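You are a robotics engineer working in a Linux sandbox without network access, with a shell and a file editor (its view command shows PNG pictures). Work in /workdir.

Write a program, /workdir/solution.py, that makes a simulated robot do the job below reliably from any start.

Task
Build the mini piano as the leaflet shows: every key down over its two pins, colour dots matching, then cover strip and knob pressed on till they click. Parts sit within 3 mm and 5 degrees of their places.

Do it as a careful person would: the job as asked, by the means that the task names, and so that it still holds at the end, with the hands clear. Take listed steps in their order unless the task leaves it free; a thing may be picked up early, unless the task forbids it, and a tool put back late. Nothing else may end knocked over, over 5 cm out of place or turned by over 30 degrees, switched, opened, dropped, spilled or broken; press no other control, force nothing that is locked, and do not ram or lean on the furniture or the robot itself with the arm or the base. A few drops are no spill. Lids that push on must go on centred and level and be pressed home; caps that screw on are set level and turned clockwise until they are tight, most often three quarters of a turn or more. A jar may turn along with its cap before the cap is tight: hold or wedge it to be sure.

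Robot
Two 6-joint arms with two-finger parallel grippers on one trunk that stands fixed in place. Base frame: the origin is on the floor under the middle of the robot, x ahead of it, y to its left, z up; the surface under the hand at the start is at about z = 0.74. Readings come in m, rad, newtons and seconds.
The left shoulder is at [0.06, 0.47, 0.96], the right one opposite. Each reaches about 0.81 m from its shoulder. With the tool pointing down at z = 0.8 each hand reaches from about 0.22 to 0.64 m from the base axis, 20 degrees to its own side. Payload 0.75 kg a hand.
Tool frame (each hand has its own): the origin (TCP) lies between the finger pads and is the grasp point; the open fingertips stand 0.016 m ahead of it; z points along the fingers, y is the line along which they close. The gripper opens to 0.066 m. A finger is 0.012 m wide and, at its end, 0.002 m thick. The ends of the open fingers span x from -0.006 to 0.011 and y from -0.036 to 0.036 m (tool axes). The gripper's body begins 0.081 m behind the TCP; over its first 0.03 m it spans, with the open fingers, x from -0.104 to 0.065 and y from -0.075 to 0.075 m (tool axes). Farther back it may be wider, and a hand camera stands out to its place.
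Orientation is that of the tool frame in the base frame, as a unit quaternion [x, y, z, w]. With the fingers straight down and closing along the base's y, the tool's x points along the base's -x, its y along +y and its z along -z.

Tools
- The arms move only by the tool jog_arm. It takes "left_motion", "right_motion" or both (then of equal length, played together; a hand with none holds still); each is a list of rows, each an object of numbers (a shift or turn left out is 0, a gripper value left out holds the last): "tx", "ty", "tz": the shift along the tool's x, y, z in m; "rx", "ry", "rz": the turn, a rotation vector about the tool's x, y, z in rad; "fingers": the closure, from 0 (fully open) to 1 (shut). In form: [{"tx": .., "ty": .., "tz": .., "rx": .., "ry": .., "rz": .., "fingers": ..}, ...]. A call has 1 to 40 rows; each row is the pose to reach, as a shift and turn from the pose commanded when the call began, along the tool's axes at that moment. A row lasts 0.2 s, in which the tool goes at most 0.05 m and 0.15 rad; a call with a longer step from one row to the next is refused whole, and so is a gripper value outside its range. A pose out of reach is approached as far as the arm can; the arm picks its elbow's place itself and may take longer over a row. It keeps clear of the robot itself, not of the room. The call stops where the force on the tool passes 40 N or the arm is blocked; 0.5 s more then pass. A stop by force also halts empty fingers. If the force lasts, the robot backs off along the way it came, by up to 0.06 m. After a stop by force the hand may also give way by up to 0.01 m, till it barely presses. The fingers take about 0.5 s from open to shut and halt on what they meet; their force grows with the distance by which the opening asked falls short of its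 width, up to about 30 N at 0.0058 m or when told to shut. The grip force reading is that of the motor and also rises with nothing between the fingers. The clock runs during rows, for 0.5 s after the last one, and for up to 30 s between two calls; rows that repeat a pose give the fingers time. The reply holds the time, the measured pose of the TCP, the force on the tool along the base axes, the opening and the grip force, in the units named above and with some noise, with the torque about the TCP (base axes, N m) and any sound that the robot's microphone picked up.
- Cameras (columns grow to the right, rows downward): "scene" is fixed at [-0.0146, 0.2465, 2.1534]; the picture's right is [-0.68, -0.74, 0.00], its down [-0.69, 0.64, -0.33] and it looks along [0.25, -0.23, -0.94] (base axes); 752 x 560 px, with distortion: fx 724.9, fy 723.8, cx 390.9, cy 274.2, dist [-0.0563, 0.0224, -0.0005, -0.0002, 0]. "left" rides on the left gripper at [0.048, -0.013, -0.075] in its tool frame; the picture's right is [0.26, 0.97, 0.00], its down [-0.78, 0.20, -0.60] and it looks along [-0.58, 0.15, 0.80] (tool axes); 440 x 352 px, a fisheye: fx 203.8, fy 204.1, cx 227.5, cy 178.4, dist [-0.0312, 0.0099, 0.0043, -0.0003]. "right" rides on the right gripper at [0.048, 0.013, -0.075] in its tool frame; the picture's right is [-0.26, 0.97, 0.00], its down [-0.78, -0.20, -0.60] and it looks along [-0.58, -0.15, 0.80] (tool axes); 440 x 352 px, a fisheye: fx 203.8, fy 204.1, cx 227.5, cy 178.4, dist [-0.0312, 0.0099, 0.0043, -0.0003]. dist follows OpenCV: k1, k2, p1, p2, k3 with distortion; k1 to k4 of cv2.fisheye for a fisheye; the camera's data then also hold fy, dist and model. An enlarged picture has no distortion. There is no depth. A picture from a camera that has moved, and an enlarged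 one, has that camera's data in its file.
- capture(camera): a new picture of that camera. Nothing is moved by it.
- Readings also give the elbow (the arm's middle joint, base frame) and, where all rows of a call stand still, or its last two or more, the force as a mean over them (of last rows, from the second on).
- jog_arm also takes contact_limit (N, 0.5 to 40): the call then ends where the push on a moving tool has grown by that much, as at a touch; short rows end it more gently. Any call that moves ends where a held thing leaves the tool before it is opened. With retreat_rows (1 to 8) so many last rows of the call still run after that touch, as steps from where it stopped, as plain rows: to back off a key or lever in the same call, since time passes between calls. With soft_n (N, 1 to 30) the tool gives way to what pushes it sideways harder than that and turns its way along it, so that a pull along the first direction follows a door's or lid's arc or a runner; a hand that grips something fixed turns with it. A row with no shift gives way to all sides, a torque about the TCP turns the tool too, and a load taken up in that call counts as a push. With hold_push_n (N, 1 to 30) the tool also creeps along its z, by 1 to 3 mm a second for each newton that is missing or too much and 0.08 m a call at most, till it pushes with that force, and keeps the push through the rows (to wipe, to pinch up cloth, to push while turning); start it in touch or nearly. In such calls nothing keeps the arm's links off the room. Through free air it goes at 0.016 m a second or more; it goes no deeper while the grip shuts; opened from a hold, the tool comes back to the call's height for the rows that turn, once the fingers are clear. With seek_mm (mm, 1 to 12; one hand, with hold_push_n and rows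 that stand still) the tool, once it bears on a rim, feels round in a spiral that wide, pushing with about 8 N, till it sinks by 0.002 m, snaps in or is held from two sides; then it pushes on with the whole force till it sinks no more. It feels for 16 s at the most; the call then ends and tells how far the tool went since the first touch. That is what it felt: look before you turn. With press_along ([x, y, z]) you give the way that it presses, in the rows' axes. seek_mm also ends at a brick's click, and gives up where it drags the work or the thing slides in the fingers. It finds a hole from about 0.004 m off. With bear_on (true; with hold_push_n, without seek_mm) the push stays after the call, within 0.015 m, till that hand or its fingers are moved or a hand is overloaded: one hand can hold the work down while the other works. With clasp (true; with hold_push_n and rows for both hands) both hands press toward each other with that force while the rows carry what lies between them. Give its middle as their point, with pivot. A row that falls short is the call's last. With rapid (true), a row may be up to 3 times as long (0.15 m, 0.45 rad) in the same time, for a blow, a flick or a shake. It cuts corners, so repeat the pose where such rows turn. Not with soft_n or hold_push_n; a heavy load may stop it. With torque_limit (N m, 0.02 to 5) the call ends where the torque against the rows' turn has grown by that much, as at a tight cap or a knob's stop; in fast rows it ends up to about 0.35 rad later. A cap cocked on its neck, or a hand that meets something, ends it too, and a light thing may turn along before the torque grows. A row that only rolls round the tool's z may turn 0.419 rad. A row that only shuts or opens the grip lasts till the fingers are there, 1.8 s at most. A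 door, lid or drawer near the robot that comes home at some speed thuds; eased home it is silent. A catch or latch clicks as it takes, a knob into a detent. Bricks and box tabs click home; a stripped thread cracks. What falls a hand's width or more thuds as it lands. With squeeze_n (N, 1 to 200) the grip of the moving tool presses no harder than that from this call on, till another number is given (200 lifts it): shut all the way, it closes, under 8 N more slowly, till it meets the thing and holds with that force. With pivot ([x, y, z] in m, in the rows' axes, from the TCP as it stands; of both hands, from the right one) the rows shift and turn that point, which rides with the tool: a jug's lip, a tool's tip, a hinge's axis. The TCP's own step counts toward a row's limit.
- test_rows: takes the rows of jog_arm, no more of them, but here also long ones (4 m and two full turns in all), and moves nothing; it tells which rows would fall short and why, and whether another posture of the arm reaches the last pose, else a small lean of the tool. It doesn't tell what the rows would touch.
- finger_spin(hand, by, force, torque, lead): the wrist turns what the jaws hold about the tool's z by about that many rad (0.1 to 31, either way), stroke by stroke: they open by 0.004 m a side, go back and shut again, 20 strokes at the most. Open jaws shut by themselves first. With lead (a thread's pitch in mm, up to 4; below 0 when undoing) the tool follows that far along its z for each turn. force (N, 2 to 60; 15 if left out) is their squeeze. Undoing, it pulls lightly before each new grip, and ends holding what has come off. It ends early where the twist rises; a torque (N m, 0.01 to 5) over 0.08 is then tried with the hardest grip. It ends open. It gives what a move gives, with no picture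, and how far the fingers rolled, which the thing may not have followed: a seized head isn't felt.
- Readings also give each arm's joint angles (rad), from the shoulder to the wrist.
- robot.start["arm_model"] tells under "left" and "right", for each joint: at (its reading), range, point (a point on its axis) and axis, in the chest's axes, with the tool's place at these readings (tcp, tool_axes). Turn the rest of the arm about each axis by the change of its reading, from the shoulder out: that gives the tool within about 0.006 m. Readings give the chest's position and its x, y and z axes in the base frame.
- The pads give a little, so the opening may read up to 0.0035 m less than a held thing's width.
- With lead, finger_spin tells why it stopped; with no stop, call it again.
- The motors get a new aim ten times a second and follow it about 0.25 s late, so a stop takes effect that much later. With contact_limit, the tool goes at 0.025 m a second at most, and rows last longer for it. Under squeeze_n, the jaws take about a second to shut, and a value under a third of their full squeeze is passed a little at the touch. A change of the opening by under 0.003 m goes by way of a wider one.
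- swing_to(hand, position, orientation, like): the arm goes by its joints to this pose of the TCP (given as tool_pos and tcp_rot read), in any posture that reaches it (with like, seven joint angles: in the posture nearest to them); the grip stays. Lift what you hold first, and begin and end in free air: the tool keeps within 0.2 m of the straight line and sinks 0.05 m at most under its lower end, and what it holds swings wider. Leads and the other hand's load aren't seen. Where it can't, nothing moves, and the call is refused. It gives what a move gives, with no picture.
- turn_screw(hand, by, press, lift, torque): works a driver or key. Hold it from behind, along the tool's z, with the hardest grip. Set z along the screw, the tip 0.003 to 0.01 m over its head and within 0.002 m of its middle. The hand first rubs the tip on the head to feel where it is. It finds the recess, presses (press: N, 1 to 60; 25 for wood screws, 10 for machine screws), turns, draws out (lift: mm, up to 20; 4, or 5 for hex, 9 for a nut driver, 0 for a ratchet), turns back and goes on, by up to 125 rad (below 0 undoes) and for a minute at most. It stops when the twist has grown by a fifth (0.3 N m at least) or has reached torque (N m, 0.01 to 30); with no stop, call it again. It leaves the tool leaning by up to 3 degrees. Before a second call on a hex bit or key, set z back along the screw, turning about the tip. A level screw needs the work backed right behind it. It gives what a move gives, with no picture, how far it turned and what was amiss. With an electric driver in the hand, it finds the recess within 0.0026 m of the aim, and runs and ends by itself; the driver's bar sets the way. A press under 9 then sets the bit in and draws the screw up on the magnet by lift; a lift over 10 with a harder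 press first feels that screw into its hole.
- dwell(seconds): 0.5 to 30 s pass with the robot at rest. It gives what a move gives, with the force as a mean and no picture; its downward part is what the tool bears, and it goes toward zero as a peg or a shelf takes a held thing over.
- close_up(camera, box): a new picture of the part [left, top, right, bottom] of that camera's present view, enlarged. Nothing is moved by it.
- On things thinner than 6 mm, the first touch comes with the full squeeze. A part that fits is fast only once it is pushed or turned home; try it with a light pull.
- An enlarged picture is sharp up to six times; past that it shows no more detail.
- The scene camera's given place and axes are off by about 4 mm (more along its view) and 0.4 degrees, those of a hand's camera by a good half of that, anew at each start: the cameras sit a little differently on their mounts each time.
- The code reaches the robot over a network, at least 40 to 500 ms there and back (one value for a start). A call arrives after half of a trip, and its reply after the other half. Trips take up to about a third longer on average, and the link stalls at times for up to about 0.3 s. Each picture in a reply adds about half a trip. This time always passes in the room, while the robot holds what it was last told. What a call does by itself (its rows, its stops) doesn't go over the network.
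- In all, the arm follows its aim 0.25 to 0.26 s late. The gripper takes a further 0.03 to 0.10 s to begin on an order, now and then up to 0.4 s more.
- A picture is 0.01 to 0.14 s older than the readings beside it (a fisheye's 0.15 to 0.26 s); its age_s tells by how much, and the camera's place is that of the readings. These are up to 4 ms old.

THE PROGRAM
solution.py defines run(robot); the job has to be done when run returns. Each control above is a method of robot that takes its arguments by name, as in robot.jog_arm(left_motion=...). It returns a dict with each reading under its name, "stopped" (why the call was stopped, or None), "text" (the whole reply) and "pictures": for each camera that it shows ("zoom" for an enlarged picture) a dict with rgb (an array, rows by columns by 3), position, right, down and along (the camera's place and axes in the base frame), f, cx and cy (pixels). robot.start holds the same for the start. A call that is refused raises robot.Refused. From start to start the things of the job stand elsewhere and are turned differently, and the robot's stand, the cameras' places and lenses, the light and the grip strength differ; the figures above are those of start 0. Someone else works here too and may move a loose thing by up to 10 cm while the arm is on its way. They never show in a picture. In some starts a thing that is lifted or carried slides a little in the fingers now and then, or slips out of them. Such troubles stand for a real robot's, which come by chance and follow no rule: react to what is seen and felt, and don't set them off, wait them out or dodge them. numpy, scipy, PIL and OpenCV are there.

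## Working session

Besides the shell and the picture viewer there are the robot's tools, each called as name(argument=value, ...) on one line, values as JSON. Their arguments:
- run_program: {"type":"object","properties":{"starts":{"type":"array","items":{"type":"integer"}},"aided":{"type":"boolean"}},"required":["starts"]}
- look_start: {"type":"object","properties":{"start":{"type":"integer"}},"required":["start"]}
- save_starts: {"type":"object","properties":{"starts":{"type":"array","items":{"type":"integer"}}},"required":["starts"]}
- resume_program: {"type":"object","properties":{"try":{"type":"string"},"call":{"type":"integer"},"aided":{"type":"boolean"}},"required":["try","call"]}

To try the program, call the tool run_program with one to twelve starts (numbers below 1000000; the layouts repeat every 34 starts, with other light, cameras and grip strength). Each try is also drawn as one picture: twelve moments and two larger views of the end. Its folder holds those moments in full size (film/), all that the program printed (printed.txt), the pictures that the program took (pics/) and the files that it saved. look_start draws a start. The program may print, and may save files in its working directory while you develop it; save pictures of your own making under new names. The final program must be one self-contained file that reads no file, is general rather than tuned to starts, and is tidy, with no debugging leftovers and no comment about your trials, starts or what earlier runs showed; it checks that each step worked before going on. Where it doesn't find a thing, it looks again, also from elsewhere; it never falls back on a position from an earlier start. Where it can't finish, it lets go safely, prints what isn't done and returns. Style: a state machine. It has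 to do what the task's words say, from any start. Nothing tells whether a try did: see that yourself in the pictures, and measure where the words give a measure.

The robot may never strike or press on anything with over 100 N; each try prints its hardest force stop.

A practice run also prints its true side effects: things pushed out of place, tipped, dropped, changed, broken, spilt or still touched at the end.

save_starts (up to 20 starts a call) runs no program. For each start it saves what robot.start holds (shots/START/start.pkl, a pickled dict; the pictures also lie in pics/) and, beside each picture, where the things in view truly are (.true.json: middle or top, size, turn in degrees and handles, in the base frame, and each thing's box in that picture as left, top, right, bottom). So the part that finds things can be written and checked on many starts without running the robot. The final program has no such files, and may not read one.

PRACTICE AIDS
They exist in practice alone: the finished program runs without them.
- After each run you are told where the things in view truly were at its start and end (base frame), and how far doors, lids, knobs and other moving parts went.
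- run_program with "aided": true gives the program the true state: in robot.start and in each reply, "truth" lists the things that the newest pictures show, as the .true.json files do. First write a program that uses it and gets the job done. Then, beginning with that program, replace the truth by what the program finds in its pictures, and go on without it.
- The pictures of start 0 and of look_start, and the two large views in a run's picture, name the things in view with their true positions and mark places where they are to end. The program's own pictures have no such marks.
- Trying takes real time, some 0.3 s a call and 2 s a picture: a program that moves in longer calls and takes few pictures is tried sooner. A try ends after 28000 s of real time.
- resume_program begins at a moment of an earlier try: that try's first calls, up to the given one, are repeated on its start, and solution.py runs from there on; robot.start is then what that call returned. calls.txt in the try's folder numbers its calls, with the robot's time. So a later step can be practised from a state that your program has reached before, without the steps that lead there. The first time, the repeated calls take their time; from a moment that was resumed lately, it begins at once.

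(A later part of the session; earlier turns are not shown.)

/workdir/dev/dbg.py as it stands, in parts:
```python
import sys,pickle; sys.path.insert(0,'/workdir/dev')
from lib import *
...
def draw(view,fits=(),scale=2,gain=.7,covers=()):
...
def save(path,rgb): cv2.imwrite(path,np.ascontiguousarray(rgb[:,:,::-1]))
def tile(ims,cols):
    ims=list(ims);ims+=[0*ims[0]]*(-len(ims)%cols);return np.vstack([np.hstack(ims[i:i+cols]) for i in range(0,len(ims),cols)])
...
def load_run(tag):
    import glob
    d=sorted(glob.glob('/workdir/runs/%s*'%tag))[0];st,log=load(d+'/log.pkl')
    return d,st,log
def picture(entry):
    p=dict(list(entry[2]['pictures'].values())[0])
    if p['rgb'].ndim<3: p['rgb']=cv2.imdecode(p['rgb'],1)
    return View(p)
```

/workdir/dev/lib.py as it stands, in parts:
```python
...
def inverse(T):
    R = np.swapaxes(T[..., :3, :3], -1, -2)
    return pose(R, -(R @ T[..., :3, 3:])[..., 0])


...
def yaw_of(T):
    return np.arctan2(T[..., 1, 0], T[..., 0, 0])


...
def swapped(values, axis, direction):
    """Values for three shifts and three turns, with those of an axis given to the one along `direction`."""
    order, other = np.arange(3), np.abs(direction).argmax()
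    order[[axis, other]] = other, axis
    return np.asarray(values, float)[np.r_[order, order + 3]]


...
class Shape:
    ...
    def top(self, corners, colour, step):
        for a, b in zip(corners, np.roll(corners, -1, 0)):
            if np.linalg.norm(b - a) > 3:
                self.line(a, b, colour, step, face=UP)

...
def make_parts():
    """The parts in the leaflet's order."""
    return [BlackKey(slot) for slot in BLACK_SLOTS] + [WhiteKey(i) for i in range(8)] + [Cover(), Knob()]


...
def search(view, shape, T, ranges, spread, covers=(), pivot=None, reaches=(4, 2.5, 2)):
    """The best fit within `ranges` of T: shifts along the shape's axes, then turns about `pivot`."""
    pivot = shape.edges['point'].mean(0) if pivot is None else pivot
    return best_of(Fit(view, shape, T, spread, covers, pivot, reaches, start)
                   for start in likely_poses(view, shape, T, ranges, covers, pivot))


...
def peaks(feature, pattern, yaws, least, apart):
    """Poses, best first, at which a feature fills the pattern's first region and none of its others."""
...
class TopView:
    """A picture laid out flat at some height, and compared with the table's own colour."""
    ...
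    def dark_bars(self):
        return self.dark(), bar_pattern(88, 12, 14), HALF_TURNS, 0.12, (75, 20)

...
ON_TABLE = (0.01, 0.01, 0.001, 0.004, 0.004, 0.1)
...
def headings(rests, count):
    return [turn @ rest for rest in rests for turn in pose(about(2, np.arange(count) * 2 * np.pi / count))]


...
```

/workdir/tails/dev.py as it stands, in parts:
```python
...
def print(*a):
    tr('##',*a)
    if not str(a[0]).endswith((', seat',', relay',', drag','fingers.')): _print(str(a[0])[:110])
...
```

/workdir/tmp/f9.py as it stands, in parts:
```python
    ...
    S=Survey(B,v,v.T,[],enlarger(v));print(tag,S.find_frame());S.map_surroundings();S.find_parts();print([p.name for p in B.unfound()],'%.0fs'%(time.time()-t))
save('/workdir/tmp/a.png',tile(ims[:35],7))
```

run_program(starts=[4,8,12,25])

```text
start 4: the program did not end by itself; ended at 56 s after 31 calls; force stops 0; side effects: none; picture: runs/024_start4/film.png
truly, at the start (base frame, m): red-dot piano key middle [0.378, 0.11, 0.748], turned -91.0 degrees; orange-dot piano key middle [0.525, -0.488, 0.748], turned -89.0 degrees; yellow-dot piano key middle [0.601, 0.184, 0.748], turned 97.0 degrees; green-dot piano key middle [0.367, 0.181, 0.748], turned -75.0 degrees; teal-dot piano key middle [0.559, -0.331, 0.748], turned -99.0 degrees; blue-dot piano key middle [0.43, 0.041, 0.748], turned -100.0 degrees; purple-dot piano key middle [0.604, 0.115, 0.748], turned -109.0 degrees; pink-dot piano key middle [0.31, -0.352, 0.748], turned 170.0 degrees; black piano key middle [0.386, 0.265, 0.753], turned -87.0 degrees; black piano key middle [0.622, -0.103, 0.753], turned -172.0 degrees; black piano key middle [0.6, 0.289, 0.753], turned -81.0 degrees; black piano key middle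 [0.378, -0.544, 0.753], turned -104.0 degrees; black piano key middle [0.42, -0.336, 0.753], turned -8.0 degrees; cover strip middle [0.318, -0.122, 0.749], turned -95.0 degrees; volume knob middle [0.663, -0.242, 0.749], turned -80.0 degrees; piano frame middle [0.463, -0.132, 0.768], turned -90.0 degrees
truly, at the end (base frame, m): red-dot piano key middle [0.378, 0.11, 0.748], turned -91.0 degrees; orange-dot piano key middle [0.525, -0.488, 0.748], turned -89.0 degrees; yellow-dot piano key middle [0.601, 0.184, 0.748], turned 97.0 degrees; green-dot piano key middle [0.367, 0.181, 0.748], turned -75.0 degrees; teal-dot piano key middle [0.559, -0.331, 0.748], turned -99.0 degrees; blue-dot piano key middle [0.43, 0.041, 0.748], turned -100.0 degrees; purple-dot piano key middle [0.604, 0.115, 0.748], turned -109.0 degrees; pink-dot piano key middle [0.31, -0.352, 0.748], turned 170.0 degrees; black piano key middle [0.386, 0.265, 0.753], turned -87.0 degrees; black piano key middle [0.622, -0.103, 0.753], turned -172.0 degrees; black piano key middle [0.6, 0.289, 0.753], turned -81.0 degrees; black piano key middle [0.378, -0.544, 0.753], turned -104.0 degrees; black piano key middle [0.42, -0.336, 0.753], turned -8.0 degrees; cover strip middle [0.318, -0.122, 0.749], turned -95.0 degrees; volume knob middle [0.663, -0.242, 0.749], turned -80.0 degrees; brown mailer right front ear middle [0.322, 0.51, 0.741], turned to -0.0 degrees (shut 90.0, open 0.0)
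truly, parts that move: brown mailer right front ear turns from 90 (shut) to 0 (open) degrees: -0 at the start, -0 to -0 on the way, -0 at the end

start 8: the program did not end by itself; ended at 141 s after 42 calls; force stops 0; side effects: none; picture: runs/024_start8/film.png
truly, at the start (base frame, m): red-dot piano key middle [0.347, 0.065, 0.748], turned -90.0 degrees; orange-dot piano key middle [0.578, -0.393, 0.748], turned 62.0 degrees; yellow-dot piano key middle [0.466, 0.209, 0.748], turned -176.0 degrees; green-dot piano key middle [0.352, 0.169, 0.748], turned -75.0 degrees; teal-dot piano key middle [0.424, -0.458, 0.748], turned -60.0 degrees; blue-dot piano key middle [0.411, -0.003, 0.748], turned -90.0 degrees; purple-dot piano key middle [0.556, 0.069, 0.748], turned -89.0 degrees; pink-dot piano key middle [0.374, -0.344, 0.748], turned -88.0 degrees; black piano key middle [0.382, 0.104, 0.753], turned -91.0 degrees; black piano key middle [0.582, -0.017, 0.753], turned -101.0 degrees; black piano key middle [0.566, 0.179, 0.753], turned -53.0 degrees; black piano key middle [0.622, -0.533, 0.753], turned -163.0 degrees; black piano key middle [0.612, -0.131, 0.753], turned 27.0 degrees; cover strip middle [0.308, -0.146, 0.749], turned 97.0 degrees; volume knob middle [0.348, -0.553, 0.749], turned 140.0 degrees; memory stick box middle [0.335, 0.265, 0.748], turned -8.0 degrees
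truly, at the end (base frame, m): red-dot piano key middle [0.347, 0.065, 0.748], turned -90.0 degrees; orange-dot piano key middle [0.578, -0.393, 0.748], turned 62.0 degrees; yellow-dot piano key middle [0.466, 0.209, 0.748], turned -176.0 degrees; green-dot piano key middle [0.352, 0.169, 0.748], turned -75.0 degrees; teal-dot piano key middle [0.424, -0.458, 0.748], turned -60.0 degrees; blue-dot piano key middle [0.411, -0.003, 0.748], turned -90.0 degrees; purple-dot piano key middle [0.556, 0.069, 0.748], turned -89.0 degrees; pink-dot piano key middle [0.374, -0.344, 0.748], turned -88.0 degrees; black piano key middle [0.382, 0.104, 0.753], turned -91.0 degrees; black piano key middle [0.582, -0.017, 0.753], turned -101.0 degrees; black piano key middle [0.566, 0.179, 0.753], turned -53.0 degrees; black piano key middle [0.622, -0.533, 0.753], turned -163.0 degrees; black piano key middle [0.612, -0.131, 0.753], turned 27.0 degrees; cover strip middle [0.308, -0.146, 0.749], turned 97.0 degrees; volume knob middle [0.348, -0.553, 0.749], turned 140.0 degrees; brown mailer right front ear middle [0.322, 0.46, 0.741], turned to -0.0 degrees (shut 90.0, open 0.0)
truly, parts that move: brown mailer right front ear turns from 90 (shut) to 0 (open) degrees: -0 at the start, -0 to -0 on the way, -0 at the end
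Trouble in choose: CRASH IndexError('list index out of range')
Trouble in choose: CRASH IndexError('list index out of range')
Trouble in choose: CRASH IndexError('list index out of range')

start 12: the program did not end by itself; ended at 35 s after 31 calls; force stops 0; side effects: none; picture: runs/024_start12/film.png
truly, at the start (base frame, m): red-dot piano key middle [0.369, 0.153, 0.748], turned -92.0 degrees; orange-dot piano key middle [0.528, -0.353, 0.748], turned -80.0 degrees; yellow-dot piano key middle [0.539, 0.252, 0.748], turned -90.0 degrees; green-dot piano key middle [0.376, 0.275, 0.748], turned -79.0 degrees; teal-dot piano key middle [0.297, -0.427, 0.748], turned 169.0 degrees; blue-dot piano key middle [0.339, 0.092, 0.748], turned -99.0 degrees; purple-dot piano key middle [0.597, 0.144, 0.748], turned 15.0 degrees; pink-dot piano key middle [0.604, -0.461, 0.748], turned -44.0 degrees; black piano key middle [0.441, 0.2, 0.753], turned -97.0 degrees; black piano key middle [0.7, 0.322, 0.753], turned -34.0 degrees; black piano key middle [0.638, -0.059, 0.753], turned -177.0 degrees; black piano key middle [0.52, -0.269, 0.753], turned -52.0 degrees; black piano key middle [0.391, -0.424, 0.753], turned -125.0 degrees; cover strip middle [0.314, -0.147, 0.749], turned -95.0 degrees; volume knob middle [0.584, -0.119, 0.749], turned 115.0 degrees; memory stick box middle [0.335, 0.365, 0.748], turned -8.0 degrees
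truly, at the end (base frame, m): red-dot piano key middle [0.369, 0.153, 0.748], turned -92.0 degrees; orange-dot piano key middle [0.528, -0.353, 0.748], turned -80.0 degrees; yellow-dot piano key middle [0.539, 0.252, 0.748], turned -90.0 degrees; green-dot piano key middle [0.376, 0.275, 0.748], turned -79.0 degrees; teal-dot piano key middle [0.297, -0.427, 0.748], turned 169.0 degrees; blue-dot piano key middle [0.339, 0.092, 0.748], turned -99.0 degrees; purple-dot piano key middle [0.597, 0.144, 0.748], turned 15.0 degrees; pink-dot piano key middle [0.604, -0.461, 0.748], turned -44.0 degrees; black piano key middle [0.441, 0.2, 0.753], turned -97.0 degrees; black piano key middle [0.7, 0.322, 0.753], turned -34.0 degrees; black piano key middle [0.638, -0.059, 0.753], turned -177.0 degrees; black piano key middle [0.52, -0.269, 0.753], turned -52.0 degrees; black piano key middle [0.391, -0.424, 0.753], turned -125.0 degrees; cover strip middle [0.314, -0.147, 0.749], turned -95.0 degrees; volume knob middle [0.584, -0.119, 0.749], turned 115.0 degrees; brown mailer right front ear middle [0.322, 0.56, 0.741], turned to -0.0 degrees (shut 90.0, open 0.0)
truly, parts that move: brown mailer right front ear turns from 90 (shut) to 0 (open) degrees: -0 at the start, -0 to -0 on the way, -0 at the end

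start 25: the program ran to its end; ended at 833 s after 239 calls; force stops 0; side effects: none; picture: runs/024_start25/film.png
truly, at the start (base frame, m): red-dot piano key middle [0.328, 0.153, 0.748], turned -1.0 degrees; orange-dot piano key middle [0.479, -0.337, 0.748], turned 70.0 degrees; yellow-dot piano key middle [0.584, 0.299, 0.748], turned -88.0 degrees; green-dot piano key middle [0.449, 0.249, 0.748], turned -89.0 degrees; teal-dot piano key middle [0.442, -0.495, 0.748], turned -179.0 degrees; blue-dot piano key middle [0.371, 0.04, 0.748], turned -89.0 degrees; purple-dot piano key middle [0.52, 0.117, 0.748], turned 68.0 degrees; pink-dot piano key middle [0.609, -0.48, 0.748], turned -5.0 degrees; black piano key middle [0.508, 0.198, 0.753], turned -77.0 degrees; black piano key middle [0.607, -0.071, 0.753], turned 15.0 degrees; black piano key middle [0.664, 0.186, 0.753], turned -1.0 degrees; black piano key middle [0.313, -0.467, 0.753], turned 38.0 degrees; black piano key middle [0.338, -0.334, 0.753], turned 21.0 degrees; cover strip middle [0.319, -0.115, 0.749], turned -85.0 degrees; volume knob middle [0.595, -0.149, 0.749], turned 35.0 degrees; piano frame middle [0.463, -0.132, 0.768], turned -90.0 degrees
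truly, at the end (base frame, m): red-dot piano key middle [0.328, 0.153, 0.748], turned -1.0 degrees; orange-dot piano key middle [0.398, -0.314, 0.748], turned -105.0 degrees; yellow-dot piano key middle [0.584, 0.299, 0.748], turned -88.0 degrees; green-dot piano key middle [0.449, 0.249, 0.748], turned -89.0 degrees; teal-dot piano key middle [0.442, -0.495, 0.748], turned -179.0 degrees; blue-dot piano key middle [0.371, 0.04, 0.748], turned -89.0 degrees; purple-dot piano key middle [0.52, 0.117, 0.748], turned 68.0 degrees; pink-dot piano key middle [0.609, -0.48, 0.748], turned -5.0 degrees; black piano key middle [0.508, 0.198, 0.753], turned -77.0 degrees; black piano key middle [0.607, -0.071, 0.753], turned 15.0 degrees; black piano key middle [0.664, 0.186, 0.753], turned -1.0 degrees; black piano key middle [0.313, -0.467, 0.753], turned 38.0 degrees; black piano key middle [0.416, -0.367, 0.746], turned 73.0 degrees; cover strip middle [0.319, -0.115, 0.749], turned -85.0 degrees; volume knob middle [0.602, -0.242, 0.749], turned 16.0 degrees; brown mailer right front ear middle [0.322, 0.51, 0.741], turned to -0.0 degrees (shut 90.0, open 0.0)
truly, parts that move: brown mailer right front ear turns from 90 (shut) to 0 (open) degrees: -0 at the start, -0 to -0 on the way, -0 at the end
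black key rest 1 right -> 0 in 0
orange key rest 2 right -> 0 in 2
knob rest 4 right -> 0 in 1
Trouble in choose: CRASH IndexError('list index out of range')
Trouble in choose: CRASH IndexError('list index out of range')
Trouble in choose: CRASH IndexError('list index out of range')
Trouble in choose: CRASH IndexError('list index out of range')
Trouble in choose: CRASH IndexError('list index out of range')
Trouble in choose: CRASH IndexError('list index out of range')
Trouble in choose: CRASH IndexError('list index out of range')
Trouble in choose: CRASH IndexError('list index out of range')
Trouble in choose: CRASH IndexError('list index out of range')
Trouble in choose: CRASH IndexError('list index out of range')
Not fitted: black key, black key, black key, black key, black key, red key, orange key, yellow key, green key,
t 588 cpu 1618 calls 239 mem 2770
```

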